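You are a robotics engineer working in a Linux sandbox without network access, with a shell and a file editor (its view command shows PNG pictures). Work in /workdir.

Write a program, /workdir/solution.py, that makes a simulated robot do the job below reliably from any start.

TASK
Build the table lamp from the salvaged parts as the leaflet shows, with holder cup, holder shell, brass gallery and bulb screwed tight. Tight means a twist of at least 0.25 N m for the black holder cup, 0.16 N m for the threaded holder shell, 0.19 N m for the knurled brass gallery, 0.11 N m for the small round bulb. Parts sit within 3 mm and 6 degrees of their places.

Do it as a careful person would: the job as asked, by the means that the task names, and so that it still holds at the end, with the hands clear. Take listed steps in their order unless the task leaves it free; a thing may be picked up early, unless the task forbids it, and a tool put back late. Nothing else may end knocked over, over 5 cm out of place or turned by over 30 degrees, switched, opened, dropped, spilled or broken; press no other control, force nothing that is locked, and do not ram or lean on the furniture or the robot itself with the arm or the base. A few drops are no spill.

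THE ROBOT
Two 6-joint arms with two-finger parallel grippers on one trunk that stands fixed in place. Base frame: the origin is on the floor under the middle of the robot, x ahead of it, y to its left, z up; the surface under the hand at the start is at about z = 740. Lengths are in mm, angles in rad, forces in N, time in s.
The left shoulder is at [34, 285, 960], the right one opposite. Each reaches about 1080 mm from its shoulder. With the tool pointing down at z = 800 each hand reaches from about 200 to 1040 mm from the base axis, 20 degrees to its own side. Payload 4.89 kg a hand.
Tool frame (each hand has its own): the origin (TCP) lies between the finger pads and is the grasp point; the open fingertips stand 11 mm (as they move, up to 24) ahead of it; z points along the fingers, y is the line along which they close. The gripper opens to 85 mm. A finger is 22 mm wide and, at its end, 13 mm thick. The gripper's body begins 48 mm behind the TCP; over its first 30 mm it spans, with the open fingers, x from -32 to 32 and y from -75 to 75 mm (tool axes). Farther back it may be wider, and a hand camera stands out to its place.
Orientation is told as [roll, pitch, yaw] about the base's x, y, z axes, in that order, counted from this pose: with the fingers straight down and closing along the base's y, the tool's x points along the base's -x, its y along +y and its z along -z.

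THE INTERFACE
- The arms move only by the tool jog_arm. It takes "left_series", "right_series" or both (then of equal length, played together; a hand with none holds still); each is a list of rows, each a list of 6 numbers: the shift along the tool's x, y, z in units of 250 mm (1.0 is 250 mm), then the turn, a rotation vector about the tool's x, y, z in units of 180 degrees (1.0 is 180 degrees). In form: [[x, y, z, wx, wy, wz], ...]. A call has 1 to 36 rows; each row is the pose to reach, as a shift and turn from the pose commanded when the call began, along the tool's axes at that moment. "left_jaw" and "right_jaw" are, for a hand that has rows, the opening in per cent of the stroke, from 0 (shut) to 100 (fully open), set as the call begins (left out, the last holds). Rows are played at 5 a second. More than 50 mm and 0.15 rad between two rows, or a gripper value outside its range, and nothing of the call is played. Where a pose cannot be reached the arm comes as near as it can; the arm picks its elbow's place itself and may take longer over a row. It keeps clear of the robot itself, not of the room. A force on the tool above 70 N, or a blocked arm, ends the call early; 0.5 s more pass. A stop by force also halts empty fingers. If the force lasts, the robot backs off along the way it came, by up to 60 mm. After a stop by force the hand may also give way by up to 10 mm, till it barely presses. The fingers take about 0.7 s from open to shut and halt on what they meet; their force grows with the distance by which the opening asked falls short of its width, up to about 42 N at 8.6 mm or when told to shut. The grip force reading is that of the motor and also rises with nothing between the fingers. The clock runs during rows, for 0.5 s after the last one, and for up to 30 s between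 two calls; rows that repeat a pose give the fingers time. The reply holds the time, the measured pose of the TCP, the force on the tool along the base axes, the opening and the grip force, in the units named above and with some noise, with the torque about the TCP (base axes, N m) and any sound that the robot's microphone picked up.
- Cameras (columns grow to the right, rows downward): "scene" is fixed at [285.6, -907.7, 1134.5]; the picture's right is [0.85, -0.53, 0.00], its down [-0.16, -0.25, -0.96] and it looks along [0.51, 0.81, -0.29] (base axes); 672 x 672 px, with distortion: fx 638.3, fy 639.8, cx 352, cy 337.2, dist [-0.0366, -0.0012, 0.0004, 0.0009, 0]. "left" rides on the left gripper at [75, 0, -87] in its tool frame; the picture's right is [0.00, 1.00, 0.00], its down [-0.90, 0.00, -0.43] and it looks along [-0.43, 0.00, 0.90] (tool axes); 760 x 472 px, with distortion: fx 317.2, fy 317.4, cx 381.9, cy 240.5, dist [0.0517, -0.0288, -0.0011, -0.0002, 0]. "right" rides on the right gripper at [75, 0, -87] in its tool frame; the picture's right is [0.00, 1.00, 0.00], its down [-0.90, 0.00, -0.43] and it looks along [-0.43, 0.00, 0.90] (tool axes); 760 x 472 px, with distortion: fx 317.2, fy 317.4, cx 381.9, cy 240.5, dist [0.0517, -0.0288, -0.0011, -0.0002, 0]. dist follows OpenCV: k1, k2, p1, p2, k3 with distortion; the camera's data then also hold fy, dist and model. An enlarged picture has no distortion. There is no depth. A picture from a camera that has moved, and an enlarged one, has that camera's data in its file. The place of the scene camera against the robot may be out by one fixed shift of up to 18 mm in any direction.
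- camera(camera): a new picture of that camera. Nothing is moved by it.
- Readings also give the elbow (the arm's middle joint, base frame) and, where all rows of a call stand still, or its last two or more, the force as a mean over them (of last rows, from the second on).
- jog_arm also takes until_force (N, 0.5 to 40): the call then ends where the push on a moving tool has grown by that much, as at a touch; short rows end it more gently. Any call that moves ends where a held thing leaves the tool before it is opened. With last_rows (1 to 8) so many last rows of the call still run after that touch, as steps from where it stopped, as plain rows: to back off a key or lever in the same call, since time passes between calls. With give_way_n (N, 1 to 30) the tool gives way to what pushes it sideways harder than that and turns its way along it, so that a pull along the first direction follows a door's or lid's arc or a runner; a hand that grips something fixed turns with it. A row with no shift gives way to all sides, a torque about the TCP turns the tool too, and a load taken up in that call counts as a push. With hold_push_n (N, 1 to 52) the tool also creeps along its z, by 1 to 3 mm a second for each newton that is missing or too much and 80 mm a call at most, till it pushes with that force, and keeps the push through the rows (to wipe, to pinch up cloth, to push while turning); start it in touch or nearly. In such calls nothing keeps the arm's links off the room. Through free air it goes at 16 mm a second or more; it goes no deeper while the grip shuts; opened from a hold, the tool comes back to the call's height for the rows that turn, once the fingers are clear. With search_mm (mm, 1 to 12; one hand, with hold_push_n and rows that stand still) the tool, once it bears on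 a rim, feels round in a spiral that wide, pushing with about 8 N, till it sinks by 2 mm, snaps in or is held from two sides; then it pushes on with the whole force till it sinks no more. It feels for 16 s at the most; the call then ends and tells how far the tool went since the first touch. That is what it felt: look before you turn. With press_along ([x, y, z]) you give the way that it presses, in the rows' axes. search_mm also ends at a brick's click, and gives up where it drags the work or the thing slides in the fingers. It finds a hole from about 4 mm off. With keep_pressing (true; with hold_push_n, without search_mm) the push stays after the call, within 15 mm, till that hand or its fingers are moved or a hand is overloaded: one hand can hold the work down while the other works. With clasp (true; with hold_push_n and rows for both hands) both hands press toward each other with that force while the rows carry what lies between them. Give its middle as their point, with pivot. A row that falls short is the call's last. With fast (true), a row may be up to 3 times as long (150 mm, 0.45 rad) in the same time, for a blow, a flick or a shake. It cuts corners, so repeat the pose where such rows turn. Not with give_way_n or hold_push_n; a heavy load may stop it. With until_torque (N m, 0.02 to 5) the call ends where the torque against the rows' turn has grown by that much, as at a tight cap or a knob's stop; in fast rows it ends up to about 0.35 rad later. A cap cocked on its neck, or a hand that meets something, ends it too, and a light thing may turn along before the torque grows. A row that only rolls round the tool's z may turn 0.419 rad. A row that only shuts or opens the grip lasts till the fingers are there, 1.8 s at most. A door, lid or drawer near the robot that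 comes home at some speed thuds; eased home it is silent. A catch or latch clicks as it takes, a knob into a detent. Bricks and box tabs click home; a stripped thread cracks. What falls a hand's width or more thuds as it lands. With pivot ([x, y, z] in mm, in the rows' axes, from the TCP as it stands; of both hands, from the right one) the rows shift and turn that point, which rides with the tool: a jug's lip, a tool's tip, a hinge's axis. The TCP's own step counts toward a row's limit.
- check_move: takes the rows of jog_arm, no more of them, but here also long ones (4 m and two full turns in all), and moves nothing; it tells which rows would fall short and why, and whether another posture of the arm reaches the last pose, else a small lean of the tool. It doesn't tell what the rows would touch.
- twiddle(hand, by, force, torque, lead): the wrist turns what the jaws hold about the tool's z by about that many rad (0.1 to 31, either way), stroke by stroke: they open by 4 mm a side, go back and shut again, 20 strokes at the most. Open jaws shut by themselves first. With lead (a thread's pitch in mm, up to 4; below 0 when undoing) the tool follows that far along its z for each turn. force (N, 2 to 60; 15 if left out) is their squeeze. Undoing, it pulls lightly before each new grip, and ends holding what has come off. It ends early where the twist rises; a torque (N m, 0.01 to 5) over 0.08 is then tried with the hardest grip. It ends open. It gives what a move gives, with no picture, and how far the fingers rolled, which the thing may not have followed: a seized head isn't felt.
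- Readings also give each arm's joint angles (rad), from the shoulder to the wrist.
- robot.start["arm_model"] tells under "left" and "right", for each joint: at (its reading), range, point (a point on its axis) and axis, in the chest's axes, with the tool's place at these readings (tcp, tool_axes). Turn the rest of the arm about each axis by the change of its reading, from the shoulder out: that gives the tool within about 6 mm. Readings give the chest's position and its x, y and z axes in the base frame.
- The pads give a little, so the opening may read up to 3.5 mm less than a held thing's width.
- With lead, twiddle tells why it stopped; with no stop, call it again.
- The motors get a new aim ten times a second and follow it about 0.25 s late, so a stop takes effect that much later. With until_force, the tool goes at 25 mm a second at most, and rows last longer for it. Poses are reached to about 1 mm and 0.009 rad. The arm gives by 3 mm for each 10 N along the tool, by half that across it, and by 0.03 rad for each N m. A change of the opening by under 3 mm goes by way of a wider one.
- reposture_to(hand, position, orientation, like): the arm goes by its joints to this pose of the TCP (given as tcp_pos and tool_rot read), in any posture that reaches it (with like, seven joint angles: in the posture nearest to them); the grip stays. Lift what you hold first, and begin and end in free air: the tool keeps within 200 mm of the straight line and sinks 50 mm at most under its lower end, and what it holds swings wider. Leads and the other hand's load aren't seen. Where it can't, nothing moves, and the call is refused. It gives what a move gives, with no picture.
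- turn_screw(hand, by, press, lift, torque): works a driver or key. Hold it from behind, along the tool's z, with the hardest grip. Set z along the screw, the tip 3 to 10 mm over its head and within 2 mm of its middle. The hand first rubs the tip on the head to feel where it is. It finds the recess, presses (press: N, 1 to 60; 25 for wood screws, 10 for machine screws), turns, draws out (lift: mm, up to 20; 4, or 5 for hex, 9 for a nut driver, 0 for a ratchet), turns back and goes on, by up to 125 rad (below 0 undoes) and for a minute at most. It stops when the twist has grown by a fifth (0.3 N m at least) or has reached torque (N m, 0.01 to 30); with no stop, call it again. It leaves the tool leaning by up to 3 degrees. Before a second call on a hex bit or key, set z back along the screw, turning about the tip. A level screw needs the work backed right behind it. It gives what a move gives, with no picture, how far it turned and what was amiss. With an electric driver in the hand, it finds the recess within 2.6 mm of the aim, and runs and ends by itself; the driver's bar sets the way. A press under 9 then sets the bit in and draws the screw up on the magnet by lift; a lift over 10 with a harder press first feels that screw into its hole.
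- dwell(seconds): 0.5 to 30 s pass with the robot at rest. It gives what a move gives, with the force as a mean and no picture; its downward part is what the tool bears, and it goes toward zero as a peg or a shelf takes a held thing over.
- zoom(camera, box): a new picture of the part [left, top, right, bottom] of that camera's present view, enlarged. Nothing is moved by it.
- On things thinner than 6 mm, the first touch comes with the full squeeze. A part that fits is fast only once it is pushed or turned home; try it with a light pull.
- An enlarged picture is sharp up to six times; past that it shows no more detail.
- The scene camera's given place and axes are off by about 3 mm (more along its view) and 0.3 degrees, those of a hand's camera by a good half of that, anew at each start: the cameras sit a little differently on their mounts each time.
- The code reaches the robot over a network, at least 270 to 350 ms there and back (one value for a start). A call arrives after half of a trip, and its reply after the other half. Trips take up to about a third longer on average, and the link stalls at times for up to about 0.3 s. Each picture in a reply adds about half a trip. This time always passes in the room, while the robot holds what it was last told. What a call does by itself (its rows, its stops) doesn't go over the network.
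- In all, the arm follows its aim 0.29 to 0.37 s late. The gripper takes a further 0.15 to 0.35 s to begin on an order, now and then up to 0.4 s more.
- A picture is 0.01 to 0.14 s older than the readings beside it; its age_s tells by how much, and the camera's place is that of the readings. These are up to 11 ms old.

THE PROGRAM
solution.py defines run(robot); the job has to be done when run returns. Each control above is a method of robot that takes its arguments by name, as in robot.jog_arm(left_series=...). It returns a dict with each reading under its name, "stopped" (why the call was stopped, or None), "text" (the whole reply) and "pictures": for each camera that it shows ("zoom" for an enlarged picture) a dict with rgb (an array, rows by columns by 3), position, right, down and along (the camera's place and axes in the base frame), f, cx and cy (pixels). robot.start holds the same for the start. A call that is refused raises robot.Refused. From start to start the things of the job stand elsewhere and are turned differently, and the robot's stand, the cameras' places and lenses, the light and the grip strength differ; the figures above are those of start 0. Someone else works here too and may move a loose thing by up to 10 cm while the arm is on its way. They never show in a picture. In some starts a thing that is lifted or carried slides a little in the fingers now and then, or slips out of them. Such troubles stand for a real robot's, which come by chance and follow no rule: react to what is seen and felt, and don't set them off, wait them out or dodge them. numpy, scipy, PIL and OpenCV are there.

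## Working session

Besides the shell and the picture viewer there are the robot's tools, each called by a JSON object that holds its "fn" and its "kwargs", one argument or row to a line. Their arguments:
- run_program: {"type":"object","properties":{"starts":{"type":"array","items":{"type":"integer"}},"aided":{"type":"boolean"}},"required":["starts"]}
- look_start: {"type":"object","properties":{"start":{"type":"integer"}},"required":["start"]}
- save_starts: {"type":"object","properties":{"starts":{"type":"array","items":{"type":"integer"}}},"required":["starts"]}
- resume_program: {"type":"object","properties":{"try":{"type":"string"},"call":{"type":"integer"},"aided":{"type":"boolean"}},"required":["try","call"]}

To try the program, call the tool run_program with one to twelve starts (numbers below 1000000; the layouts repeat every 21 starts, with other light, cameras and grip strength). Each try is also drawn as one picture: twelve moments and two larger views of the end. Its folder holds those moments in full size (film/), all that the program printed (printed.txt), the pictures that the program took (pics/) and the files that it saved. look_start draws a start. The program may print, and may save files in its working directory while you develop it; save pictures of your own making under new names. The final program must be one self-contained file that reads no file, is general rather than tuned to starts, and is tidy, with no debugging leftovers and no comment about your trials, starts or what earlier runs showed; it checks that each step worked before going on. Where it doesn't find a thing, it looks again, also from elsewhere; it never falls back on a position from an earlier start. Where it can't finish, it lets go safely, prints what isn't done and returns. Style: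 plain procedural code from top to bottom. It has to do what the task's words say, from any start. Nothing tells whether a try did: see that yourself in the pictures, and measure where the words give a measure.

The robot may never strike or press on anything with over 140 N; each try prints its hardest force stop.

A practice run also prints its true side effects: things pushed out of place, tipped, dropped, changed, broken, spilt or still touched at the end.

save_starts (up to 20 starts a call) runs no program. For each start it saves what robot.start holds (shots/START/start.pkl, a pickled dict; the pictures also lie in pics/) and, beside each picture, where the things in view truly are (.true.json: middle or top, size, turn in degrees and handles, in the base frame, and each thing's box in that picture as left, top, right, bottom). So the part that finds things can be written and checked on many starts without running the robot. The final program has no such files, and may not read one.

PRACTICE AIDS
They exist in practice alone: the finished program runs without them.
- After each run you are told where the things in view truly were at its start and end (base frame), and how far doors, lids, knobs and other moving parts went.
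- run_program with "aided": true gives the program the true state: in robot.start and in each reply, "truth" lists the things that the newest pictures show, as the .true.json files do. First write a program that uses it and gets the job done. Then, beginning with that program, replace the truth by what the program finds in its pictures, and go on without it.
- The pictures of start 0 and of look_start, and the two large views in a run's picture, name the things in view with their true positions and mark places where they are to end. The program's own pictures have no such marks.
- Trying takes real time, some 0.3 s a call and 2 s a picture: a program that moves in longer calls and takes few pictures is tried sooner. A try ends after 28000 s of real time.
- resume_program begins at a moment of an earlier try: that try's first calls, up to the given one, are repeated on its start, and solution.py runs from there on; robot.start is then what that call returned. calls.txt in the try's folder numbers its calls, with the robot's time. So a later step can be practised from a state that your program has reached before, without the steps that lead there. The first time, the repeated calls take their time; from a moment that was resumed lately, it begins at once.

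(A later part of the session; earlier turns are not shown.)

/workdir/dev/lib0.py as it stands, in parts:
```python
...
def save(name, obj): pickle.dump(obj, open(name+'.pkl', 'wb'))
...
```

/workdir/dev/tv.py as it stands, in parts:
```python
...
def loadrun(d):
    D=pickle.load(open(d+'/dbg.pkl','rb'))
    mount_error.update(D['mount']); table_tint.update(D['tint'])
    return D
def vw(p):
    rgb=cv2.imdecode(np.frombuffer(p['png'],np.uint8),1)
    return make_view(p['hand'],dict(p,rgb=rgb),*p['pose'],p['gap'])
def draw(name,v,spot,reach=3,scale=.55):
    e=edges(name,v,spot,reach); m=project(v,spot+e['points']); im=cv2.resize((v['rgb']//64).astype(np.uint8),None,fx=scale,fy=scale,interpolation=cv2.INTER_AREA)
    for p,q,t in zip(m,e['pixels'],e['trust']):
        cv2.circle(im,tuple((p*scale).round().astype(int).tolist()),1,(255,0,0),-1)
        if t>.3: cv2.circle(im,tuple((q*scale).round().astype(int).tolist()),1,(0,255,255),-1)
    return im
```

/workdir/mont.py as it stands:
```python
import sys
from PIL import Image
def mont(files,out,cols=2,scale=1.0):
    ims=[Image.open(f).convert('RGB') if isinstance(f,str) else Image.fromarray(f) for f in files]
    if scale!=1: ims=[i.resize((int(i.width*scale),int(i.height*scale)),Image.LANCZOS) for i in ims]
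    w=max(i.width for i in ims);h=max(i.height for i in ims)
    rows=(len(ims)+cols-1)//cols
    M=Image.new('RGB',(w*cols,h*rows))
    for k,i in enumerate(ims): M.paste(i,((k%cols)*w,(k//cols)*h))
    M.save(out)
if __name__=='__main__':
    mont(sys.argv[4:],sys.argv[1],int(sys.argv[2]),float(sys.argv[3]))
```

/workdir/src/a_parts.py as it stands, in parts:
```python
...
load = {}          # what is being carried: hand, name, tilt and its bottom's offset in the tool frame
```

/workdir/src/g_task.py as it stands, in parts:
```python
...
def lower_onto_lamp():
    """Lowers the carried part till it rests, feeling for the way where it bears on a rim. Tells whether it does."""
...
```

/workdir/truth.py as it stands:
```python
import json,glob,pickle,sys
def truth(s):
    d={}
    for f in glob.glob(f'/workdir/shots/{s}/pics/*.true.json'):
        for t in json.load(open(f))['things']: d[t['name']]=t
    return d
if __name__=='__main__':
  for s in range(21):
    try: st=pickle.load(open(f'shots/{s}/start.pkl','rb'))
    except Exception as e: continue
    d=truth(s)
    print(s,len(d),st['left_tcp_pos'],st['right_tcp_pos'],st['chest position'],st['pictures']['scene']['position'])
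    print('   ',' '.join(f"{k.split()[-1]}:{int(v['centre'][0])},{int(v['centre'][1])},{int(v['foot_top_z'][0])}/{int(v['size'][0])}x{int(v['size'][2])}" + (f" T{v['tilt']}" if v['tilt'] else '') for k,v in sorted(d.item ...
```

```bash
cd /workdir/runs && sed -n '565,640p' 014_start8/log.txt | cut -c1-220; sed -n '868,895p' 014_start37/log.txt | cut -c1-240; grep -n "slip" 01[123]*/log.txt 01[123]*/printed.txt | head
```

```text
 647.3         fit insert [ 620.4 -286.6  740. ] moved [ 1.   0.2 -0. ] share 0.58 ERR [ 2.4 -0.6  6. ]
 647.3    < still_there True
 649.6        #304 r 1 until_force=8 [ 619.8 -288.   779.3 -129.6    0.3] F [ 0.4 -0.2  0.3] Tz 0.0 gap 48.7  
 650.9        #305 r 1  [ 620.7 -286.8  776.6 -130.2    0.1] F [ 0.2 -0.3 -0.1] Tz -0.05 gap 48.7  
 653.5        #306 r 1 right_jaw=0.0 [ 620.8 -286.8  776.8 -130.2    0.2] F [-0.5  0.1  0.1] Tz -0.02 gap 38.7  
 653.5          T insert [ 620. -287.  734.] tilt 90 yaw -2.0  inhand [-0.7 -0.3 21.8]
 655.1        #307 r 1 right_jaw=56.59 [ 620.8 -286.8  776.8 -130.2    0.2] F [-0.1  0.1 -0.2] Tz -0.01 gap 48.2  
 656.8        #308 r 3  [ 620.5 -287.3  861.7 -130.2   -0.1] F [ 0.7 -0.5  0.8] Tz 0.02 gap 48.2  
 656.8   < pick_up False
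 656.8  > fetch (insert)  
 656.8   > pick_up (right, insert, [ 620.4 -286.6  777.4 -130.     0. ])  
 660.2        #309 r 7 right_jaw=56.59 [ 619.9 -281.5  862.1 -130.1   -0.2] F [-0.1  1.   0.1] Tz 0.03 gap 48.2  
 660.2        #310 camera right pic 65
 660.2    > still_there (insert, {..})  
 660.2         fit insert [ 620.4 -288.4  740. ] moved [-0.  -1.8 -0. ] share 0.50 ERR [ 0.4 -1.4  6. ]
 660.2    < still_there True
 662.6        #311 r 4  [ 620.  -290.4  800.7 -129.6   -0.1] F [-0.6 -0.2 -0.8] Tz 0.0 gap 48.2  
 662.6        #312 zoom right pic 66
 662.6    > still_there (insert, {..})  
 662.6         fit insert [ 621.6 -287.8  740. ] moved [ 1.2  0.5 -0. ] share 0.57 ERR [ 1.6 -0.8  6. ]
 662.6    < still_there True
 664.5        #313 r 1  [ 622.7 -287.8  799.9 -130.1    0.3] F [0.6 0.5 1.2] Tz -0.01 gap 48.2  
 665.7        #314 r 1  [ 621.8 -289.   799.8 -130.1   -0.1] F [-0.5 -0.4  0.9] Tz 0.02 gap 48.2  
 667.0        #315 r 1  [ 621.8 -287.9  799.8 -130.1   -0.1] F [ 0.8 -0.2 -0.2] Tz 0.0 gap 48.2  
 668.8        #316 r 1 until_force=8 [ 621.7 -287.9  777.4 -130.1   -0.1] F [-0.8  0.  -0.6] Tz 0.04 gap 48.2  
 671.1        #317 r 1 right_jaw=0.0 [ 621.8 -288.   777.8 -130.1    0.2] F [0.7 0.4 0.1] Tz 0.02 gap 38.5  
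 672.8        #318 r 1 right_jaw=56.59 [ 621.8 -288.   777.8 -130.1    0.2] F [ 0.3 -0.8 -0.2] Tz 0.01 gap 47.9  
 674.5        #319 r 3  [ 621.8 -287.9  863.8 -129.6   -0.1] F [-0.3 -0.6 -0.3] Tz -0.02 gap 47.9  
 674.5   < pick_up False
 674.5  > fetch (insert)  
 674.5   > pick_up (right, insert, [ 621.6 -287.8  777.4 -130.     0. ])  
 677.9        #320 r 7 right_jaw=56.59 [ 620.8 -288.2  862.8 -130.2   -0.1] F [0.9 0.7 0.1] Tz 0.02 gap 47.9  
 677.9        #321 camera right pic 67
 677.9    > still_there (insert, {..})  
 677.9         fit insert [ 621.6 -288.9  740. ] moved [ 0.  -1.1 -0. ] share 0.45 ERR [ 0.6 -0.9  6. ]
 677.9    < still_there True
 680.3        #322 r 4  [ 621.4 -288.   800.7 -130.2   -0.1] F [ 0.   0.  -0.8] Tz 0.0 gap 47.9  
 680.3        #323 zoom right pic 68
 680.3    > still_there (insert, {..})  
 680.3         fit insert [ 622.9 -288.6  740. ] moved [ 1.3  0.4 -0. ] share 0.59 ERR [ 1.9 -0.6  6. ]
 680.3    < still_there True
 682.2        #324 r 1  [ 623.8 -289.3  799.3 -129.6    0.2] F [-0.6  0.1 -0.2] Tz -0.01 gap 47.9  
 683.5        #325 r 1  [ 622.6 -288.7  799.7 -130.2   -0. ] F [ 0.3  0.3 -0.5] Tz -0.03 gap 47.9  
 685.4        #326 r 1 until_force=8 [ 622.4 -286.6  779.9 -130.2   -0. ] F [0.3 0.  0.3] Tz -0.02 gap 47.9  
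 686.7        #327 r 1  [ 623.8 -288.8  776.9 -129.7   -0. ] F [-0.1  0.5  0.1] Tz -0.02 gap 47.9  
 688.0        #328 r 1  [ 622.7 -288.8  777.7 -129.7   -0. ] F [-0.5  0.2 -0.4] Tz 0.0 gap 47.9  
 690.5        #329 r 1 right_jaw=0.0 [ 622.8 -288.8  778.  -129.9   -0. ] F [-0.6 -0.1  0.9] Tz 0.01 gap 38.4  
 690.5          T insert [ 623. -289.  734.] tilt 90 yaw -2.0  inhand [-0.   0.2 23. ]
 692.1        #330 r 1 right_jaw=56.59 [ 622.8 -288.8  778.  -129.9   -0. ] F [-0.3  0.1 -0.1] Tz -0.04 gap 48.1  
 693.7        #331 r 3  [ 623.  -290.5  863.6 -129.9    0.1] F [1.1 1.1 0.8] Tz 0.05 gap 48.1  
 693.7   < pick_up False
 693.7  > fetch (insert)  
 693.7   > pick_up (right, insert, [ 622.9 -288.6  777.4 -130.     0. ])  
 697.1        #332 r 7 right_jaw=56.59 [ 619.8 -288.4  863.2 -129.9   -0.3] F [ 0.3  0.4 -0.6] Tz 0.0 gap 48.1  
 697.1        #333 camera right pic 69
 697.1    > still_there (insert, {..})  
 697.1         fit insert [ 623.6 -289.6  740. ] moved [ 0.7 -1.  -0. ] share 0.49 ERR [ 0.6 -0.6  6. ]
 697.1    < still_there True
 699.5        #334 r 4  [ 626.2 -288.   800.5 -130.2   -0. ] F [-0.3 -0.2 -0.3] Tz 0.03 gap 48.1  
 699.5        #335 zoom right pic 70
 699.5    > still_there (insert, {..})  
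 699.5         fit insert [ 624.5 -289.6  740. ] moved [ 0.9 -0.  -0. ] share 0.60 ERR [ 1.5 -0.6  6. ]
 699.5    < still_there True
 701.5        #336 r 1  [ 624.6 -289.9  799.7 -130.3    0.1] F [1.  0.2 0.6] Tz -0.01 gap 48.1  
 703.4        #337 r 1 until_force=8 [ 624.3 -288.2  778.2 -129.7   -0.1] F [ 0.5  1.2 -1.3] Tz 0.02 gap 48.1  
 704.6        #338 r 1  [ 625.9 -290.1  777.2 -129.7    0.1] F [ 0.3 -0.5 -0.8] Tz 0.06 gap 48.1  
 705.9        #339 r 1  [ 623.3 -289.8  777.5 -130.2    0.1] F [ 0.3 -0.8 -0.1] Tz 0.01 gap 48.1  
 707.1        #340 r 1  [ 624.6 -289.9  777.1 -130.2   -0.1] F [-0.5  0.3 -0.4] Tz 0.0 gap 48.1  
 709.7        #341 r 1 right_jaw=0.0 [ 624.8 -290.7  777.3 -130.2    0. ] F [-1.   0.   0.6] Tz 0.01 gap 38.4  
 711.7        #342 r 1 right_jaw=56.59 [ 624.9 -290.7  777.3 -130.2    0. ] F [ 0.8 -0.1  0. ] Tz 0.01 gap 48.0  
 713.3        #343 r 3  [ 624.1 -289.5  861.2 -130.3    0.1] F [0.2 0.4 0.9] Tz -0.02 gap 48.0  
 713.3   < pick_up False
 713.3  > fetch (insert)  
 713.3   > pick_up (right, insert, [ 624.5 -289.6  777.4 -130.     0. ])  
 716.7        #344 r 7 right_jaw=56.59 [ 626.8 -287.8  865.6 -129.7   -0.2] F [ 0.  -0.5  0. ] Tz -0.02 gap 48.0  
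 716.7        #345 camera right pic 71
 904.4        #471 l 1  [ 839.4 -139.3 1002.2  109.8   35.3] F [ 0.6 -0.1  0.1] Tz 0.02 gap 43.8  
 904.4    > lower_onto_lamp ()  {hand left, name bulb, tilt 35.00, offset [-29.   -1.4  46.5]}
 906.4         #472 l 5 until_force=4 [ 839.1 -139.7  991.6  109.7   35.2] F [1.  0.2 2.7] Tz -0.01 gap 43.8  
 906.4           T bulb [ 840. -142.  935.] tilt 2 yaw 139.0  inhand [-9.3 -0.2 17.4]
 907.9         #473 l 3 until_force=6 give_way_n=2 [ 839.8 -138.8  983.   109.8   35.2] F [0.3 0.6 0.9] Tz 0.0 gap 43.8 ose now lies on the row's line, as far along as the tool got 
 907.9           T bulb [ 840. -141.  928.] tilt 0 yaw 139.0  inhand [-9.2  0.6 16.8]
 907.9    < lower_onto_lamp True
 907.9    > let_go (left, bulb, 1001.41)  
 909.6         #474 l 1 left_jaw=66.35 [ 839.8 -138.8  983.   109.8   35.2] F [ 0.4 -0.4 -0.5] Tz -0.02 gap 56.2  
 911.2         #475 l 3  [ 830.4 -114.4 1019.7  109.8   35.2] F [-0.2  0.8 -0.1] Tz 0.03 gap 56.2  
 912.4         #476 l 1  [ 831.8 -114.4 1026.7  109.8   34.9] F [1.1 0.6 0. ] Tz -0.01 gap 56.2  
 912.4   > seen_on_lamp (left, bulb)  
 915.0        #477 l 20 left_jaw=100.0 [ 822.3 -104.3 1061.3   83.    32.3] F [-0.2  0.5  0. ] Tz 0.03 gap 85.2  
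 915.0    EXC Refused('row 1 steps farther than a row can; nothing moved') Traceback (most recent call last):
  File "solution.py", line 1060, in g
    try: r=f(*a,**k)
           ~^^^^^^^^
  File "solution.py", line 770, in seen_on_lamp
    travel(hand, best_turn(hand, [beside], 85, posts(), liked)[1])
    ~~~~~~^^^^^^^^^^^^^^^^^^^^^^^^^^^^^^^^^^^^^^^^^^^^^^^^^^^^^^^^
  File "solution.py", line 668, in travel
    if go(hand, *best, jaws=jaws):
       ~~^^^^^^^^^^^^^^^^^^^^^^^^
  File "solution.py", line 611, in go
    if jog(hand, np.c_[(part[:, :3] - tcp) @ axes / 250, turns / np.pi], jaws=jaws, **options):
       ~~~^^^^^^^^^^^^^^^^^^^^^^^^^^^^^^^^^^^^^^^^^^^^^^^^^^^^^^^^^^^^^^^^^^^^^^^^^^^^^^^^^^^^
  File "solution.py", line 583, in jog
    stopped = note(robot.jog_arm(**{hand + "_series": np.asarray(rows, float).tolist()}, **options))
```

```bash
cd /workdir && cat dev/tv.py; cat dev/ana3.py; ls runs/014_start8/film runs/014_start8/pics | head -40; cat shots/8/pics/000_scene.true.json | python3 -c "
import json,sys
d=json.load(sys.stdin)
for t in (d if isinstance(d,list) else d.get('things',d)): print(t)
" | cut -c1-330
```

```text
import sys, pickle, glob, time, numpy as np
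sys.path.insert(0,'/workdir')
from mont import mont
from truth import truth
np.set_printoptions(precision=2, suppress=True, linewidth=200)
for f in sorted(glob.glob('/workdir/src/[a-z]_*.py')): exec(compile(open(f).read(),f,'exec'))
if 'mount_error' not in globals():
    mount_error={h:np.zeros(6) for h in HANDS}; table_tint={}
NAMES={'cast iron lamp base':'base','brass foot cup':'foot cup','turned oak barrel':'barrel','brown reel insulator':'reel','white porcelain disc':'disc','green glazed ball':'ball','brass neck sleeve':'sleeve','black holder cup':'holder cup','porcelain holder insert':'insert','threaded holder shell':'shell','knurled brass gallery':'gallery','small round bulb':'bulb','cream glass shade':'shade'}
def tspot(t):
    c=np.array(t['centre'][:2]+[t['foot_top_z'][0]],float)
    if 'base' in t['name']: a=np.radians(t['yaw']+90); c[:2]-=2*np.array([np.cos(a),np.sin(a)])
    return c
def load_survey(s,keep=(0,1,2,3)):
    P=[p for k,p in enumerate(pickle.load(open(f'/workdir/data/survey_{s}.pkl','rb'))) if k%5 in keep]
    for h in HANDS: mount_error[h]=np.zeros(6)
    V=[make_view(p['hand'],p,*p['pose'],85) for p in P]
    T={NAMES[t['name']]:tspot(t) for p in P for t in p['truth'] if t['name'] in NAMES}
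    learn_table_tint(V)
    return V,T
STARTS=(0,2,3,4,5,7,9,12,14,16,17,18)
def overlay(name,v,spot,reach=3,size=230,half=None):
    e=edges(name,v,spot,reach); m=project(v,spot+e['points']); c=(m.max(0)+m.min(0))/2; h=half or (m.max(0)-m.min(0)).max()*.68; k=size/2/h
    im=cv2.warpAffine(v['rgb'].astype(np.float32)/64,np.array([[k,0,size/2-k*c[0]],[0,k,size/2-k*c[1]]]),(size,size),flags=cv2.INTER_CUBIC).clip(0,255).astype(np.uint8)
    for p,q,t in zip(m,e['pixels'],e['trust']):
        cv2.circle(im,tuple(((p-c)*k+size/2).round().astype(int).tolist()),0,(255,0,0),-1)
        if t>.3: cv2.circle(im,tuple(((q-c)*k+size/2).round().astype(int).tolist()),1,(0,255,255),-1)
    return im
def loadrun(d):
    D=pickle.load(open(d+'/dbg.pkl','rb'))
    mount_error.update(D['mount']); table_tint.update(D['tint'])
    return D
def vw(p):
    rgb=cv2.imdecode(np.frombuffer(p['png'],np.uint8),1)
    return make_view(p['hand'],dict(p,rgb=rgb),*p['pose'],p['gap'])
def draw(name,v,spot,reach=3,scale=.55):
    e=edges(name,v,spot,reach); m=project(v,spot+e['points']); im=cv2.resize((v['rgb']//64).astype(np.uint8),None,fx=scale,fy=scale,interpolation=cv2.INTER_AREA)
    for p,q,t in zip(m,e['pixels'],e['trust']):
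        cv2.circle(im,tuple((p*scale).round().astype(int).tolist()),1,(255,0,0),-1)
        if t>.3: cv2.circle(im,tuple((q*scale).round().astype(int).tolist()),1,(0,255,255),-1)
    return im
# screwing summary
import sys,re,numpy as np,collections
num=lambda s:np.array(s.split(),float)
D=collections.defaultdict(list)
for d in sys.argv[1:]:
    L=open(d+'/log.txt').read().split('\n'); s=d.split('start')[1]; cur=None
    for l in L:
        r=re.search(r'> screw_tight \((.*?)\)',l)
        if r: cur=r[1]; tot=0; out=[]
        if '< screw_tight' in l: D[cur].append('%s: %.2f %s'%(s,tot/360,' '.join(out))); cur=None
        r=re.search(r'#\d+ [lr] (\d+) (.*?)\[(.*?)\] F \[(.*?)\] Tz (\S+) gap (\S+) (.*)',l)
        if r:
            pose=num(r[3])
            if cur and 'until_torq' in r[2]:
                tot+=prev[3]-pose[3]
                if 'amount' in r[7] or int(r[1])>14: out.append('[%s %+.2f>%+.2f %d°]'%('slow' if int(r[1])>14 else 'fast',tz,float(r[5]),prev[3]-pose[3]))
            prev=pose; tz=float(r[5])
for k,v in D.items(): print(k); print('\n'.join('  '+x for x in v))
runs/014_start8/film:
00_0s.png
01_29s.png
02_96s.png
03_122s.png
04_158s.png
05_200s.png
06_278s.png
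07_350s.png
08_440s.png
09_553s.png
10_760s.png
11_849s.png

runs/014_start8/pics:
000_left.json
000_left.png
000_right.json
000_right.png
000_scene.json
000_scene.png
005_left.json
005_left.png
008_left.json
008_left.png
010_left.json
010_left.png
014_left.json
014_left.png
016_left.json
016_left.png
024_right.json
024_right.png
026_right.json
026_right.png
029_right.json
029_right.png
033_right.json
033_right.png
035_right.json
{'name': 'cast iron lamp base', 'centre': [761.0, -30.0, 816.0], 'size': [130.0, 134.0, 152.0], 'yaw': 4.0, 'tilt': 0, 'foot_top_z': [740.0, 892.0], 'box': [325, 295, 415, 415]}
{'name': 'brass foot cup', 'centre': [735.0, 292.0, 746.0], 'size': [54.0, 54.0, 12.0], 'yaw': -49.0, 'tilt': 0, 'foot_top_z': [740.0, 752.0], 'box': [296, 498, 345, 531]}
{'name': 'turned oak barrel', 'centre': [704.0, -155.0, 752.0], 'size': [39.0, 39.0, 24.0], 'yaw': 94.0, 'tilt': 0, 'foot_top_z': [740.0, 764.0], 'box': [412, 349, 437, 371]}
{'name': 'brown reel insulator', 'centre': [923.0, 282.0, 754.0], 'size': [52.0, 52.0, 28.0], 'yaw': 96.0, 'tilt': 0, 'foot_top_z': [740.0, 768.0], 'box': [147, 459, 193, 500]}
{'name': 'white porcelain disc', 'centre': [616.0, 85.0, 747.0], 'size': [40.0, 40.0, 14.0], 'yaw': -29.0, 'tilt': 0, 'foot_top_z': [740.0, 754.0], 'box': [441, 429, 473, 452]}
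{'name': 'green glazed ball', 'centre': [650.0, -4.0, 754.0], 'size': [39.0, 39.0, 28.0], 'yaw': -68.0, 'tilt': 0, 'foot_top_z': [740.0, 768.0], 'box': [429, 392, 457, 416]}
{'name': 'brass neck sleeve', 'centre': [938.0, 23.0, 747.0], 'size': [22.0, 22.0, 14.0], 'yaw': -177.0, 'tilt': 0, 'foot_top_z': [740.0, 754.0], 'box': [233, 386, 249, 400]}
{'name': 'porcelain holder insert', 'centre': [618.0, -243.0, 753.0], 'size': [30.0, 30.0, 26.0], 'yaw': 59.0, 'tilt': 0, 'foot_top_z': [740.0, 766.0], 'box': [478, 334, 497, 355]}
{'name': 'cream glass shade', 'centre': [790.0, -181.0, 780.0], 'size': [58.0, 58.0, 80.0], 'yaw': -122.0, 'tilt': 0, 'foot_top_z': [740.0, 820.0], 'box': [356, 302, 394, 363]}
{'name': 'black holder cup', 'centre': [882.0, -88.0, 754.0], 'size': [41.0, 41.0, 29.0], 'yaw': -85.0, 'tilt': 0, 'foot_top_z': [740.0, 769.0], 'box': [288, 350, 315, 375]}
{'name': 'threaded holder shell', 'centre': [783.0, 97.0, 759.0], 'size': [46.0, 46.0, 38.0], 'yaw': -122.0, 'tilt': 0, 'foot_top_z': [740.0, 778.0], 'box': [312, 401, 347, 441]}
{'name': 'knurled brass gallery', 'centre': [639.0, -398.0, 748.0], 'size': [58.0, 58.0, 17.0], 'yaw': -82.0, 'tilt': 0, 'foot_top_z': [740.0, 757.0], 'box': [470, 306, 503, 324]}
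{'name': 'small round bulb', 'centre': [944.0, 186.0, 776.0], 'size': [45.0, 45.0, 72.0], 'yaw': 134.0, 'tilt': 0, 'foot_top_z': [740.0, 812.0], 'box': [169, 397, 205, 450]}
```

```bash
cd /workdir/dev && cat ../mont.py && cat > v1.py <<'E'
from tv import *
D=loadrun('/workdir/runs/014_start8')
ims=[]
for k in (52,63,64,65,66):
    p=D['pics'][k]; v=vw(p); print(k,p['ctx'],p['T']['insert'])
    ims.append(cv2.resize((v['rgb']//64).astype(np.uint8),(532,330)))
from PIL import Image
Image.fromarray(np.vstack([np.hstack(ims[:3]),np.hstack(ims[3:]+[ims[0]*0])])).save('/tmp/a.png')
E
python3 v1.py
```

```text
import sys
from PIL import Image
def mont(files,out,cols=2,scale=1.0):
    ims=[Image.open(f).convert('RGB') if isinstance(f,str) else Image.fromarray(f) for f in files]
    if scale!=1: ims=[i.resize((int(i.width*scale),int(i.height*scale)),Image.LANCZOS) for i in ims]
    w=max(i.width for i in ims);h=max(i.height for i in ims)
    rows=(len(ims)+cols-1)//cols
    M=Image.new('RGB',(w*cols,h*rows))
    for k,i in enumerate(ims): M.paste(i,((k%cols)*w,(k//cols)*h))
    M.save(out)
if __name__=='__main__':
    mont(sys.argv[4:],sys.argv[1],int(sys.argv[2]),float(sys.argv[3]))
52 [('fetch', 'insert'), ('pick_up', 'left', 'insert')] (array([ 618., -243.,  740.]), 0)
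63 [('fetch', 'insert'), ('pick_up', 'right', 'insert')] (array([ 618., -286.,  734.]), 90)
64 [('fetch', 'insert'), ('pick_up', 'right', 'insert')] (array([ 618., -286.,  734.]), 90)
65 [('fetch', 'insert'), ('pick_up', 'right', 'insert')] (array([ 620., -287.,  734.]), 90)
66 [('fetch', 'insert'), ('pick_up', 'right', 'insert')] (array([ 620., -287.,  734.]), 90)
```

View /tmp/a.png

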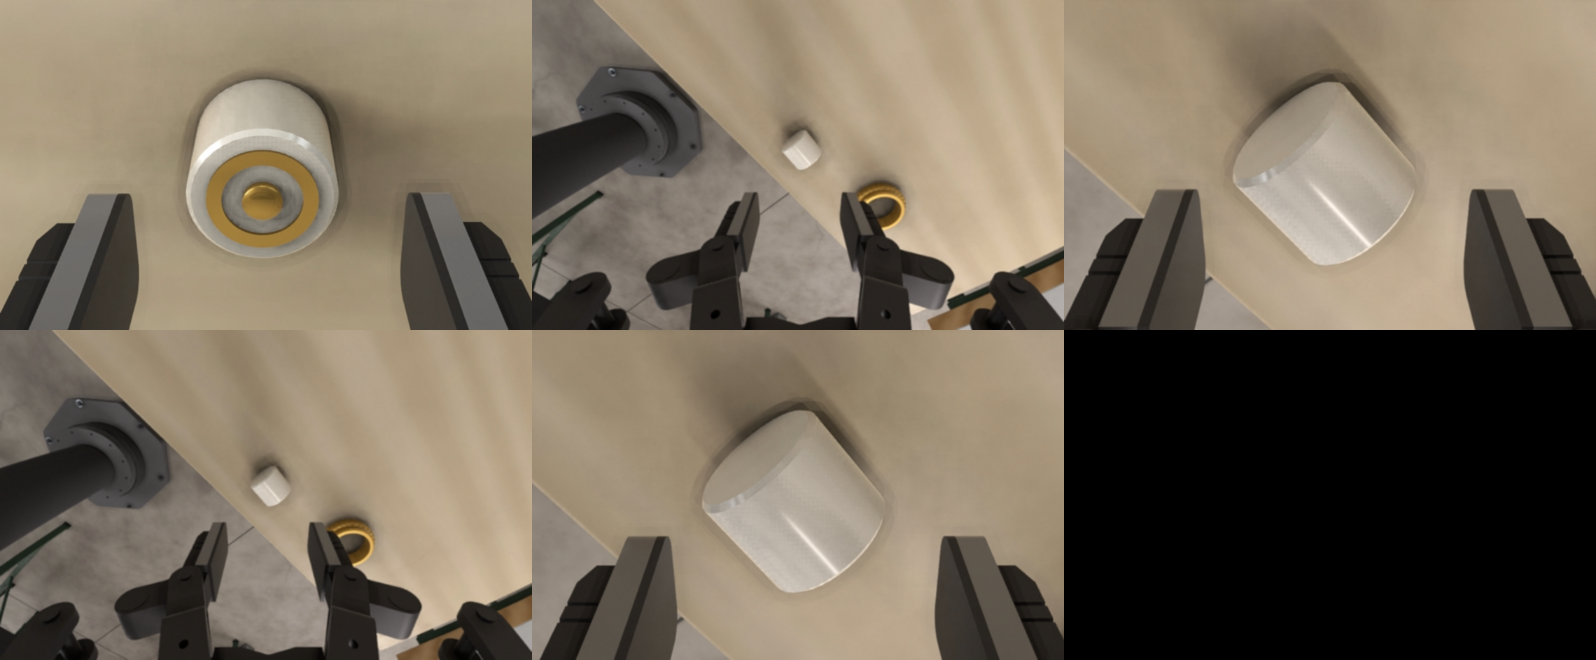

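```bash
cd /workdir/dev && cat > ana4.py <<'E'
import sys,re,numpy as np,collections
num=lambda s:np.array(s.split(),float)
S=collections.defaultdict(list); M=collections.defaultdict(list); N=collections.Counter(); SE=collections.Counter()
for d in sys.argv[1:]:
    L=open(d+'/log.txt').read().split('\n'); s=d.split('start')[1]; cur=None; ml=False
    for l in L:
        r=re.search(r'> seen_on_lamp \((.*?), (.*?)\)',l)
        if r: cur=r[2]; S[cur].append(s+':')
        elif re.search(r'> (fetch|screw_tight)',l): cur=None
        r=re.search(r'fit (.*?) \[(.*?)\] moved \[(.*?)\] share (\S+) ERR \[(.*?)\]',l)
        if r and cur: S[cur][-1]+=' %s/%+.1f'%(r[4],num(r[3])[2])
        if '> measure_load' in l: ml=True; best=[]
        elif ml and r: best.append((float(r[4]),r[1],num(r[5])))
        elif ml and len(best)==2: b=max(best,key=lambda x:x[0]); M[b[1]].append((b[0],*b[2])); ml=False
        r=re.search(r'> lower_onto_lamp.*name (.*?),',l)
        if r: part=r[1]; N[part]+=1
        if 'search_mm' in l: SE[part]+=1
for k,v in S.items(): print(k,' | '.join(v))
np.set_printoptions(precision=2,suppress=True)
for k,v in M.items(): v=np.array(v); print(k,'min share',v[:,0].min(),'max err',abs(v[:,1:]).max(0),'searches',SE[k],'of',N[k])
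E
python3 ana4.py ../runs/014_*; python3 ana3.py ../runs/014_*
```

```text
foot cup 12: 0.76/-0.5 | 26: 0.87/+0.3 | 28: 0.93/+0.8 | 35: 0.82/+0.3 | 36: 0.65/-0.1 | 37: 0.94/-0.7 | 38: 0.82/-1.1 | 39: 0.86/-0.6 | 40: 0.82/-1.9 | 41: 0.86/+0.6 | 8: 0.83/-0.4 | 9: 0.88/-0.5
barrel 12: 0.77/+0.4 | 26: 0.81/+0.2 | 28: 0.81/+0.3 | 35: 0.71/-1.0 | 36: 0.79/-0.7 | 37: 0.87/+1.6 | 38: 0.68/+0.3 | 39: 0.72/-0.3 | 40: 0.69/-1.5 | 41: 0.74/-0.1 | 8: 0.75/+0.9 | 9: 0.85/-0.0
reel 12: 0.89/+1.0 | 26: 0.94/+0.6 | 28: 0.89/+0.8 | 35: 0.73/+0.1 | 36: 0.93/+0.9 | 37: 0.92/+0.9 | 38: 0.67/+0.6 | 39: 0.94/+1.3 | 40: 0.94/+1.4 | 41: 0.55/+0.6 | 8: 0.91/+1.4 | 9: 0.92/+1.3
disc 12: 0.94/+0.5 | 26: 0.94/+0.1 | 28: 0.87/+0.8 | 35: 0.92/-0.1 | 36: 0.94/+1.7 | 37: 0.91/+0.9 | 38: 0.87/+0.2 | 39: 0.94/+0.4 | 40: 0.82/-0.2 | 41: 0.88/+1.3 | 8: 0.89/+0.1 | 9: 0.89/+0.2
ball 12: 0.92/+0.3 | 26: 0.89/-0.2 | 28: 0.91/+0.8 | 35: 0.88/-0.0 | 36: 0.92/+0.6 | 37: 0.87/+0.4 | 38: 0.91/-0.7 | 39: 0.87/-0.4 | 40: 0.91/-0.4 | 41: 0.85/-1.0 | 8: 0.90/+0.1 | 9: 0.89/+0.2
sleeve 12: 0.87/+0.3 | 26: 0.86/+0.2 | 28: 0.87/+0.6 | 35: 0.86/-0.2 | 36: 0.85/-0.6 | 37: 0.67/-0.5 | 38: 0.60/-0.2 | 39: 0.86/+0.5 | 40: 0.87/-0.1 | 41: 0.86/+0.4 | 8: 0.87/+1.3 | 9: 0.87/-0.5
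holder cup 12: 0.97/+0.5 | 26: 0.80/+0.5 | 28: 0.95/+0.5 | 35: 0.94/+0.1 | 36: 0.84/-1.0 | 37: 0.96/+0.5 | 38: 0.98/-0.9 | 39: 0.98/+0.3 | 40: 0.97/-0.5 | 41: 0.98/-0.4 | 8: 0.93/-0.3 | 9: 0.96/+0.1
insert 12: 0.28/-5.1 0.29/-3.6 | 26: 0.52/+1.0 | 28: 0.29/-4.1 0.28/-4.6 | 35: 0.29/-4.6 0.30/-5.6 | 36: 0.52/-0.4 | 37: 0.51/+0.4 | 38: 0.29/-5.4 0.51/-0.9 | 39: 0.28/-4.9 0.29/-3.6 | 40: 0.27/-5.4 0.27/-5.2 | 41: 0.30/-5.1 0.28/-4.2 | 9: 0.28/-4.1 0.28/-3.9
shell 12: 0.67/+0.4 | 26: 0.69/-0.2 | 28: 0.71/+0.2 | 35: 0.71/-0.2 | 36: 0.69/+0.4 | 37: 0.70/+0.1 | 38: 0.49/-0.2 | 39: 0.68/+0.3 | 40: 0.67/-0.3 | 41: 0.67/-0.1 | 9: 0.70/+0.7
gallery 12: 0.99/+0.1 | 26: 0.97/-0.5 | 28: 0.96/+0.8 | 35: 0.99/-0.4 | 36: 0.96/-0.6 | 37: 0.99/+0.9 | 38: 0.99/-0.4 | 39: 0.97/+0.1 | 40: 0.99/-0.4 | 41: 0.98/+0.1 | 9: 0.87/-0.3
bulb 12: 0.84/-0.9 | 26: 0.84/-0.9 | 28: 0.75/-1.2 | 35: 0.85/-1.5 | 36: 0.86/-0.5 | 37: | 38: 0.84/-1.3 | 39: 0.85/-1.0 | 40: 0.84/-1.1 | 41: 0.85/-1.7 | 9: 0.84/-0.9
shade 12: 0.98/-0.9 | 26: 0.97/-0.7 | 28: 0.87/+1.1 | 35: 0.98/-0.2 | 36: 0.89/-0.2 | 37: 0.88/+0.6 | 38: 0.86/-0.9 | 39: 0.91/+0.7 | 40: 0.93/-0.4 | 41: 0.97/-0.4 | 9: 0.98/+0.4
foot cup min share 0.92 max err [1.3 1.1 2. ] searches 9 of 12
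barrel min share 0.99 max err [1.4 1.  3.2] searches 5 of 12
reel min share 0.95 max err [1.4 0.9 0.9] searches 1 of 12
disc min share 0.7 max err [1.6 0.7 1.4] searches 1 of 12
ball min share 0.92 max err [1.3 0.8 2.2] searches 1 of 12
sleeve min share 0.97 max err [1.3 0.9 1.4] searches 2 of 12
holder cup min share 0.9 max err [1.3 1.  1.5] searches 5 of 12
insert min share 0.57 max err [0.7 1.  1.4] searches 3 of 11
shell min share 0.75 max err [1.  1.5 1.3] searches 0 of 11
gallery min share 0.93 max err [1.3 0.9 0.7] searches 3 of 11
bulb min share 0.43 max err [1.6 1.4 9.7] searches 0 of 11
shade min share 0.82 max err [1.3 1.7 3.9] searches 1 of 11
```

```bash
cd /workdir/dev && sed -i "s/if '< screw_tight' in l:/if cur and ('> let_go' in l or 'EXC' in l):/" ana3.py && python3 ana3.py ../runs/014_* | cut -c1-170; grep -A3 "> measure_load" ../runs/014_*/log.txt | grep "fit bulb" | cut -c1-200
```

```text
holder cup
  12: 4.07 [fast -0.04>-0.25 184°] [slow +0.01>-0.28 10°]
  26: 4.08 [fast +0.02>-0.20 186°] [slow +0.01>-0.33 11°]
  28: 4.07 [fast +0.00>-0.20 183°] [slow +0.04>-0.30 11°]
  35: 4.17 [fast -0.04>-0.28 185°] [slow +0.02>-0.23 14°] [slow -0.02>-0.26 13°] [slow -0.05>-0.23 15°]
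  36: 4.08 [fast +0.01>-0.31 186°] [slow +0.02>-0.33 11°]
  37: 4.10 [fast -0.02>-0.12 184°] [slow +0.00>-0.32 18°]
  38: 4.19 [fast +0.00>-0.15 203°] [slow +0.01>-0.34 34°]
  39: 4.09 [fast -0.06>-0.24 185°] [slow +0.04>-0.29 16°]
  40: 4.08 [fast -0.02>-0.22 186°] [slow -0.04>-0.35 10°]
  41: 4.09 [fast -0.03>-0.12 183°] [slow -0.02>-0.32 15°]
  8: 4.06 [fast +0.02>-0.32 185°] [slow -0.01>-0.37 5°]
  9: 4.09 [fast -0.05>-0.21 185°] [slow -0.02>-0.31 15°]
shell
  12: 3.04 [fast +0.00>-0.05 123°] [slow +0.01>-0.28 16°]
  26: 3.00 [fast -0.02>-0.18 117°] [slow -0.01>-0.26 9°]
  28: 2.99 [fast +0.05>-0.18 116°] [slow -0.02>-0.29 7°]
  35: 3.02 [fast -0.04>-0.03 117°] [slow +0.00>-0.23 15°]
  36: 3.07 [fast +0.00>-0.13 118°] [slow +0.03>-0.29 31°]
  37: 3.00 [fast -0.02>-0.12 117°] [slow +0.04>-0.28 9°]
  38: 3.02 [fast +0.04>-0.19 124°] [slow -0.02>-0.30 9°]
  39: 3.00 [fast -0.01>-0.18 117°] [slow +0.02>-0.28 8°]
  40: 3.02 [fast +0.01>-0.12 121°] [slow +0.02>-0.27 11°]
  41: 2.99 [fast -0.03>-0.21 118°] [slow -0.05>-0.29 6°]
  9: 3.01 [fast +0.02>-0.17 119°] [slow +0.01>-0.28 11°]
gallery
  12: 2.51 [fast +0.01>-0.13 257°] [slow +0.04>-0.29 11°]
  26: 2.51 [fast +0.01>-0.21 258°] [slow -0.04>-0.32 9°]
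  28: 2.50 [fast -0.01>-0.22 255°] [slow +0.02>-0.30 9°]
  35: 2.52 [fast +0.01>-0.13 253°] [slow +0.00>-0.34 17°]
  36: 2.52 [fast +0.02>-0.09 256°] [slow -0.03>-0.31 13°]
  37: 2.52 [fast -0.01>-0.22 262°] [slow +0.02>-0.29 9°]
  38: 2.52 [fast +0.01>-0.18 256°] [slow +0.03>-0.28 16°]
  39: 2.54 [fast +0.01>-0.02 257°] [slow +0.02>-0.30 20°]
  40: 2.53 [fast -0.02>-0.15 257°] [slow -0.02>-0.30 17°]
  41: 2.52 [fast +0.00>-0.15 256°] [slow +0.00>-0.29 13°]
  9: 2.53 [fast -0.02>-0.12 258°] [slow +0.01>-0.31 18°]
bulb
  12: 2.02 [fast +0.03>-0.06 79°] [slow +0.00>-0.19 11°]
  26: 2.01 [fast -0.03>-0.07 77°] [slow -0.04>-0.19 11°]
  28: 2.02 [fast +0.00>-0.06 78°] [slow +0.00>-0.15 12°]
  35: 2.01 [fast -0.02>-0.07 76°] [slow +0.00>-0.17 11°]
  36: 2.00 [fast -0.01>-0.13 76°] [slow +0.01>-0.19 7°]
  37: 2.00 [fast +0.00>-0.16 76°] [slow +0.00>-0.22 6°]
  38: 2.01 [fast +0.06>-0.10 78°] [slow -0.03>-0.18 10°]
  39: 2.00 [fast +0.00>-0.15 79°] [slow -0.02>-0.21 6°]
  40: 2.04 [fast +0.02>+0.00 82°] [slow +0.00>-0.16 17°]
  41: 2.01 [fast -0.02>-0.05 77°] [slow +0.01>-0.23 11°]
  9: 2.03 [fast -0.01>-0.06 81°] [slow +0.02>-0.21 13°]
../runs/014_start12/log.txt- 827.7         fit bulb [ 748.9 -244.4  966.3] moved [0.1 0.5 0.7] share 0.69 ERR [ 0.9 -0.4  1.3]
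../runs/014_start12/log.txt- 827.7         fit bulb [ 748.8 -244.3  966.3] moved [0.  0.5 6.7] share 0.69 ERR [ 0.8 -0.3  1.3]
../runs/014_start26/log.txt- 919.8         fit bulb [701.7 -39.6 962.7] moved [-0.2 -0.1  0.2] share 0.43 ERR [-0.3  0.4  0.7]
../runs/014_start26/log.txt- 919.8         fit bulb [701.8 -38.9 952.8] moved [-0.1  0.6 -3.7] share 0.30 ERR [-0.2  1.1 -9.2]
../runs/014_start28/log.txt- 885.0         fit bulb [820.9 101.5 965.1] moved [ 0.  -0.1  1.7] share 0.43 ERR [-0.1  0.5  2.1]
../runs/014_start28/log.txt- 885.0         fit bulb [821.3 101.8 952.1] moved [ 0.5  0.2 -5.3] share 0.34 ERR [  0.3   0.8 -10.9]
../runs/014_start35/log.txt- 926.0         fit bulb [754.7 -23.  965.8] moved [-0.   0.6  1. ] share 0.46 ERR [-1.3  0.   0.8]
../runs/014_start35/log.txt- 926.0         fit bulb [754.9 -23.  964.9] moved [0.2 0.5 6.1] share 0.46 ERR [-1.1 -0.  -0.1]
../runs/014_start36/log.txt- 819.0         fit bulb [720.2 -15.6 963.2] moved [-0.3 -0.4  0.2] share 0.53 ERR [0.2 0.4 0.2]
../runs/014_start36/log.txt- 819.0         fit bulb [720.3 -15.6 963. ] moved [-0.2 -0.3  6. ] share 0.53 ERR [0.3 0.4 0. ]
../runs/014_start37/log.txt- 895.7         fit bulb [806.5 -42.2 964.7] moved [1.2 0.8 1. ] share 0.98 ERR [ 1.5 -0.2  2.7]
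../runs/014_start37/log.txt- 895.7         fit bulb [806.5 -42.2 964.5] moved [1.2 0.8 6.8] share 0.98 ERR [ 1.5 -0.2  2.5]
../runs/014_start38/log.txt- 764.5         fit bulb [ 656.4 -199.2  953.8] moved [ 1.4 -0.8 -8.6] share 0.56 ERR [ 1.4 -1.2 -8.2]
../runs/014_start38/log.txt- 764.5         fit bulb [ 656.6 -199.1  952.3] moved [ 1.6 -0.7 -4.1] share 0.60 ERR [ 1.6 -1.1 -9.7]
../runs/014_start39/log.txt- 782.9         fit bulb [ 722.2 -228.4  964.2] moved [-0.   0.3  0.4] share 0.96 ERR [-0.8 -1.4  0.2]
../runs/014_start39/log.txt- 782.9         fit bulb [ 722.3 -228.4  964. ] moved [0.  0.3 6.2] share 0.96 ERR [-0.7 -1.4  0. ]
../runs/014_start40/log.txt- 871.0         fit bulb [694.1 -42.6 962.7] moved [-0.5 -0.4 -0.2] share 0.98 ERR [-0.9  0.4  0.7]
../runs/014_start40/log.txt- 871.0         fit bulb [694.1 -42.7 962.6] moved [-0.5 -0.5  5.7] share 0.98 ERR [-0.9  0.3  0.6]
../runs/014_start41/log.txt- 972.4         fit bulb [ 701.2 -139.8  962.4] moved [-0.3 -0.2 -0.3] share 0.78 ERR [-0.8  0.2  0.4]
../runs/014_start41/log.txt- 972.4         fit bulb [ 701.2 -139.8  962.4] moved [-0.4 -0.2  5.7] share 0.78 ERR [-0.8  0.2  0.4]
../runs/014_start9/log.txt- 815.5         fit bulb [694.7 155.8 965.8] moved [0.1 0.4 0.3] share 0.55 ERR [ 0.7 -0.2  0.8]
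../runs/014_start9/log.txt- 815.5         fit bulb [694.7 155.8 965.7] moved [0.  0.4 6.2] share 0.55 ERR [ 0.7 -0.2  0.7]
```

```bash
cd /workdir/dev && n=$(grep -n "> let_go (.*holder cup" ../runs/014_start35/log.txt | tail -1 | cut -d: -f1); sed -n "$((n-38)),$((n+3))p" ../runs/014_start35/log.txt | grep -v "still_there\|zoom" | cut -c1-170; cat > v2.py <<'E'
from tv import *
ims=[]
for s in (38,26,28,35,37,9):
    D=loadrun('/workdir/runs/014_start%d'%s)
    for p in D['pics']:
        if p['ctx'] and p['ctx'][-1][0]=='measure_load' and p['load']['name']=='bulb':
            v=vw(p); ims.append(draw('bulb',v,p['T']['bulb'][0],3,.7))
mont(ims,'/tmp/a.png',3)
E
python3 v2.py
```

```text
 571.0        fit base [757.1 -23.8 740. ] moved [ 0.  -0.1  0. ] share 0.64 ERR [0.2 0.2 0. ]
 572.8       #276 r 1  [757.6 -23.9 910.7 180.   -0.2] F [ 0.2  0.  -0.2] Tz -0.03 gap 56.4  
 574.0       #277 r 1  [757.5 -23.8 910.7 180.    0.1] F [ 0.3 -0.4  0.4] Tz 0.0 gap 56.4  
 576.4       #278 r 1 right_jaw=0.0 [757.4 -23.6 910.8 180.    0.2] F [ 1.4 -0.4  0.3] Tz -0.04 gap 40.2  
 579.5       #279 r 14 hold_push_n=5 until_torqu=0.24 [756.1 -23.6 909.8  -5.2  -0.2] F [ 2.1  0.6 -0.1] Tz -0.28 gap 40.2 the amount asked; the commanded pose is now the
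 581.1       #280 r 1 right_jaw=66.12 [756.  -23.5 909.8  -4.6  -0.2] F [-1.   0.2 -0.7] Tz -0.02 gap 56.5  
 583.7       #281 r 8  [755.6 -23.6 909.6 181.3  -0. ] F [ 0.3  0.6 -0.4] Tz -0.02 gap 56.5  
 583.7        fit base [757.1 -23.8 740. ] moved [-0. -0.  0.] share 0.65 ERR [0.2 0.2 0. ]
 585.5       #283 r 1  [757.5 -23.6 910.4 179.9  -0.1] F [-1.3 -0.6  0.5] Tz 0.0 gap 56.5  
 587.9       #284 r 1 right_jaw=0.0 [757.4 -23.7 910.5 179.9  -0. ] F [-0.3 -1.9 -0.1] Tz 0.02 gap 40.6  
 589.8       #285 r 30 hold_push_n=8 until_torqu=0.35 [758.  -24.1 908.9 165.8   0.3] F [-0.6  0.   0.8] Tz -0.23 gap 40.6 the amount asked; the commanded pose is now the
 591.4       #286 r 1 right_jaw=66.12 [758.  -24.1 908.9 166.5   0.4] F [-0.7 -1.   0.6] Tz -0.02 gap 56.7  
 592.6       #287 r 1  [758.  -24.  908.9 181.4   0.4] F [-0.3 -0.2  0.2] Tz 0.03 gap 56.7  
 592.6        fit base [757.1 -23.7 740. ] moved [0.1 0.1 0. ] share 0.62 ERR [0.3 0.3 0. ]
 594.4       #289 r 1  [757.1 -23.1 910.6 179.8  -0.1] F [0.  0.  1.3] Tz -0.04 gap 56.7  
 595.6       #290 r 1  [757.2 -24.6 910.3 179.8  -0.1] F [ 0.2 -0.7 -0.3] Tz -0.01 gap 56.7  
 596.8       #291 r 1  [756.3 -23.5 910.1 180.3   0.4] F [ 0.3  0.7 -0.1] Tz -0.01 gap 56.7  
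 598.0       #292 r 1  [757.6 -23.8 910.1 179.9  -0.1] F [ 0.1 -0.4 -0.8] Tz 0.0 gap 56.7  
 600.4       #293 r 1 right_jaw=0.0 [757.4 -23.6 910.  179.8  -0.1] F [-0.3  0.1  1. ] Tz -0.02 gap 41.0  
 602.3       #294 r 30 hold_push_n=8 until_torqu=0.35 [757.9 -24.  908.1 165.9   0.1] F [ 0.5  0.6 -0.2] Tz -0.26 gap 40.4 the amount asked; the commanded pose is now the
 603.9       #295 r 1 right_jaw=66.12 [757.9 -24.  908.2 166.6   0.1] F [ 0.6  0.1 -0.4] Tz 0.03 gap 56.5  
 605.1       #296 r 1  [757.9 -24.  908.1 180.9   0.1] F [-0.3  0.1  0.8] Tz 0.02 gap 56.5  
 605.1        fit base [757.2 -23.6 740. ] moved [0.1 0.1 0. ] share 0.64 ERR [0.3 0.4 0. ]
 606.9       #298 r 1  [757.4 -23.2 909.9 180.3  -0.1] F [ 0.8 -0.6 -0.1] Tz 0.02 gap 56.5  
 609.3       #299 r 1 right_jaw=0.0 [757.6 -23.8 910.2 180.2  -0.1] F [ 1.2 -1.6  1.3] Tz -0.05 gap 40.8  
 611.3       #300 r 30 hold_push_n=8 until_torqu=0.35 [758.1 -24.  908.2 164.9   0.4] F [ 0.3 -0.1  0.6] Tz -0.23 gap 40.3 the amount asked; the commanded pose is now the
 611.3   > let_go (right, holder cup, 919.00)  
 612.9        #301 r 1 right_jaw=61.41 [758.1 -24.  908.3 165.6   0.4] F [-0.3  0.3  0.1] Tz 0.01 gap 52.3  
 614.3        #302 r 2  [757.9 -24.1 943.4 165.6   0.4] F [-0.7  0.3  0.1] Tz 0.01 gap 52.3  
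 614.3  > fetch (insert)  
```

View /tmp/a.png

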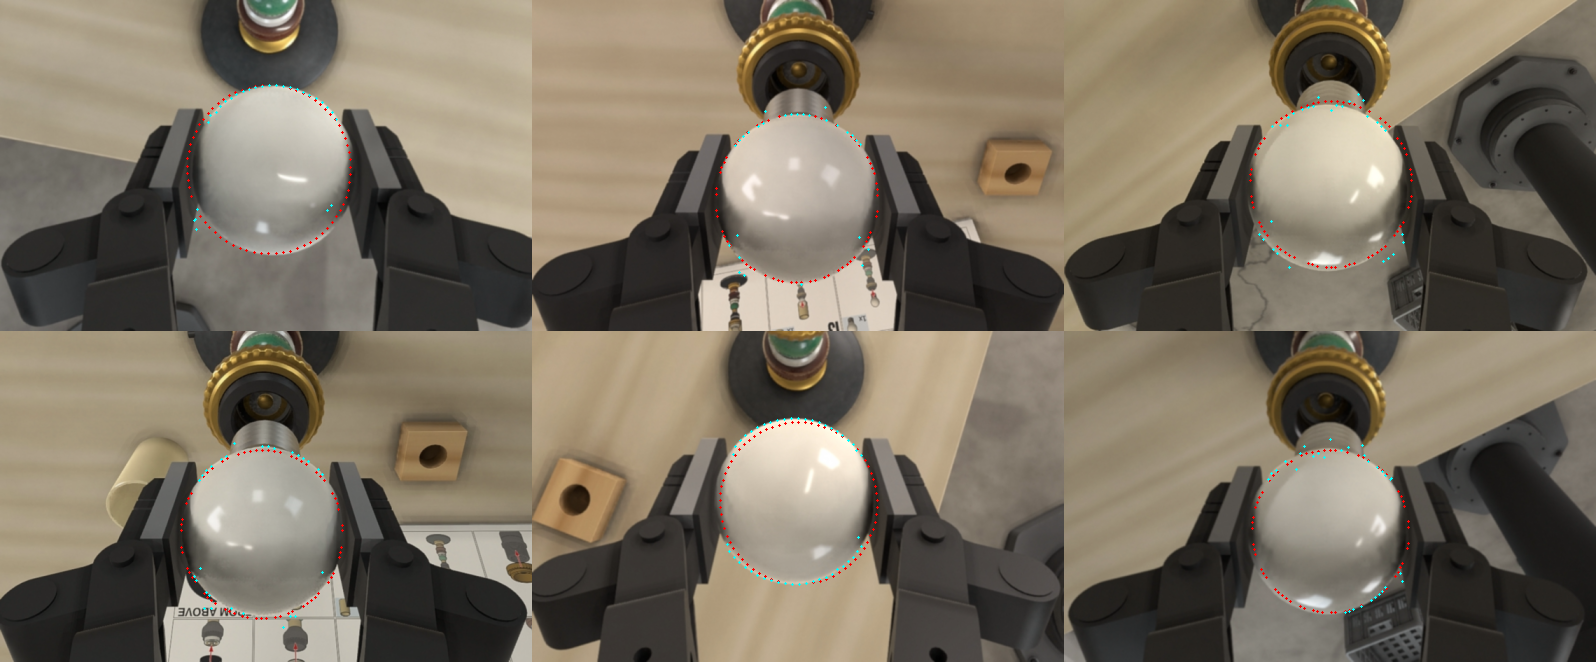

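```bash
cd /workdir/runs && sed -n '476,480p' 014_start37/calls.txt | cut -c1-1500; sed -n '896,912p' 014_start37/log.txt | cut -c1-200; cd ../dev; python3 - <<'E'
import pickle
S=pickle.load(open('/workdir/shots/16/start.pkl','rb'))
for j in S['arm_model']['left']['joints'] if 'joints' in S['arm_model']['left'] else S['arm_model']['left'].items(): print(j)
E
```

```text
476 912.4 s jog_arm
477 915.0 s jog_arm
478 916.6 s jog_arm
479 917.9 s jog_arm
480 922.8 s jog_arm
                   ~~~~~~~~~~~~~^^^^^^^^^^^^^^^^^^^^^^^^^^^^^^^^^^^^^^^^^^^^^^^^^^^^^^^^^^^^^^^^^^^
  File "solution.py", line 1040, in call
    r=f(**a); _n[0]+=1
    return self._answer()
           ~~~~~~~~~~~~^^
Refused: row 1 steps farther than a row can; nothing moved

 915.0  > make_safe ()  
 916.6       #478 l 1 left_jaw=100.0 [ 822.3 -104.2 1061.1   82.9   32.2] F [ 0.  -0.2 -0.6] Tz -0.01 gap 85.2  
 917.9       #479 r 1 right_jaw=100.0 [ 482.7 -479.9 1099.8    0.2   -0. ] F [-0.3 -0.2  0.7] Tz -0.02 gap 84.8  
 917.9  > screw_tight (bulb)  
 922.8       #480 l 19 left_jaw=100.0 [ 481.1  478.2 1098.4    0.    -0.3] F [-0.3 -0.3 -0.2] Tz -0.01 gap 85.2  
 928.4       #481 r 20 right_jaw=71.06 [ 754.8 -223.7 1069.7  129.4    0.1] F [-0.4  0.4 -0.6] Tz -0.02 gap 61.0  
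 930.8       #482 r 7 right_jaw=71.06 [ 841.9 -138.6 1036.9  170.5    0.1] F [0.1 0.  0.1] Tz 0.0 gap 61.0  
('at', [-0.07069, 0.12339, 0.0, 1.64288, 1.76662, 1.57045, -0.07069])
('range', [[-2.96706, 2.96706], [-1.65806, 1.95477], [0.0, 0.0], [0.03491, 2.86234], [-1.15192, 4.76475], [-2.96706, 2.96706], [-3.05433, 3.05433]])
('point', [[60.0, 420.0, 0.0], [69.8, 282.3, 0.0], [69.8, 282.3, 0.0], [112.7, 416.7, 421.8], [496.3, 443.9, 345.6], [505.3, 317.2, 345.6], [605.0, 324.2, 245.6]])
('axis', [[0.0, 0.0, -1.0], [-0.0707, 0.9975, 0.0], [0.0, 0.0, 0.0], [-0.0707, 0.9975, 0.0], [0.0707, -0.9975, 0.0], [0.9975, 0.0707, 0.0002], [-0.0002, 0.0003, 1.0]])
('slides', [False, False, False, False, False, False, False])
('tcp', [605.1, 324.2, 103.6])
('tool_axes', [[-1.0, 0.0, -0.0002], [0.0, 1.0, -0.0003], [0.0002, -0.0003, -1.0]])
```

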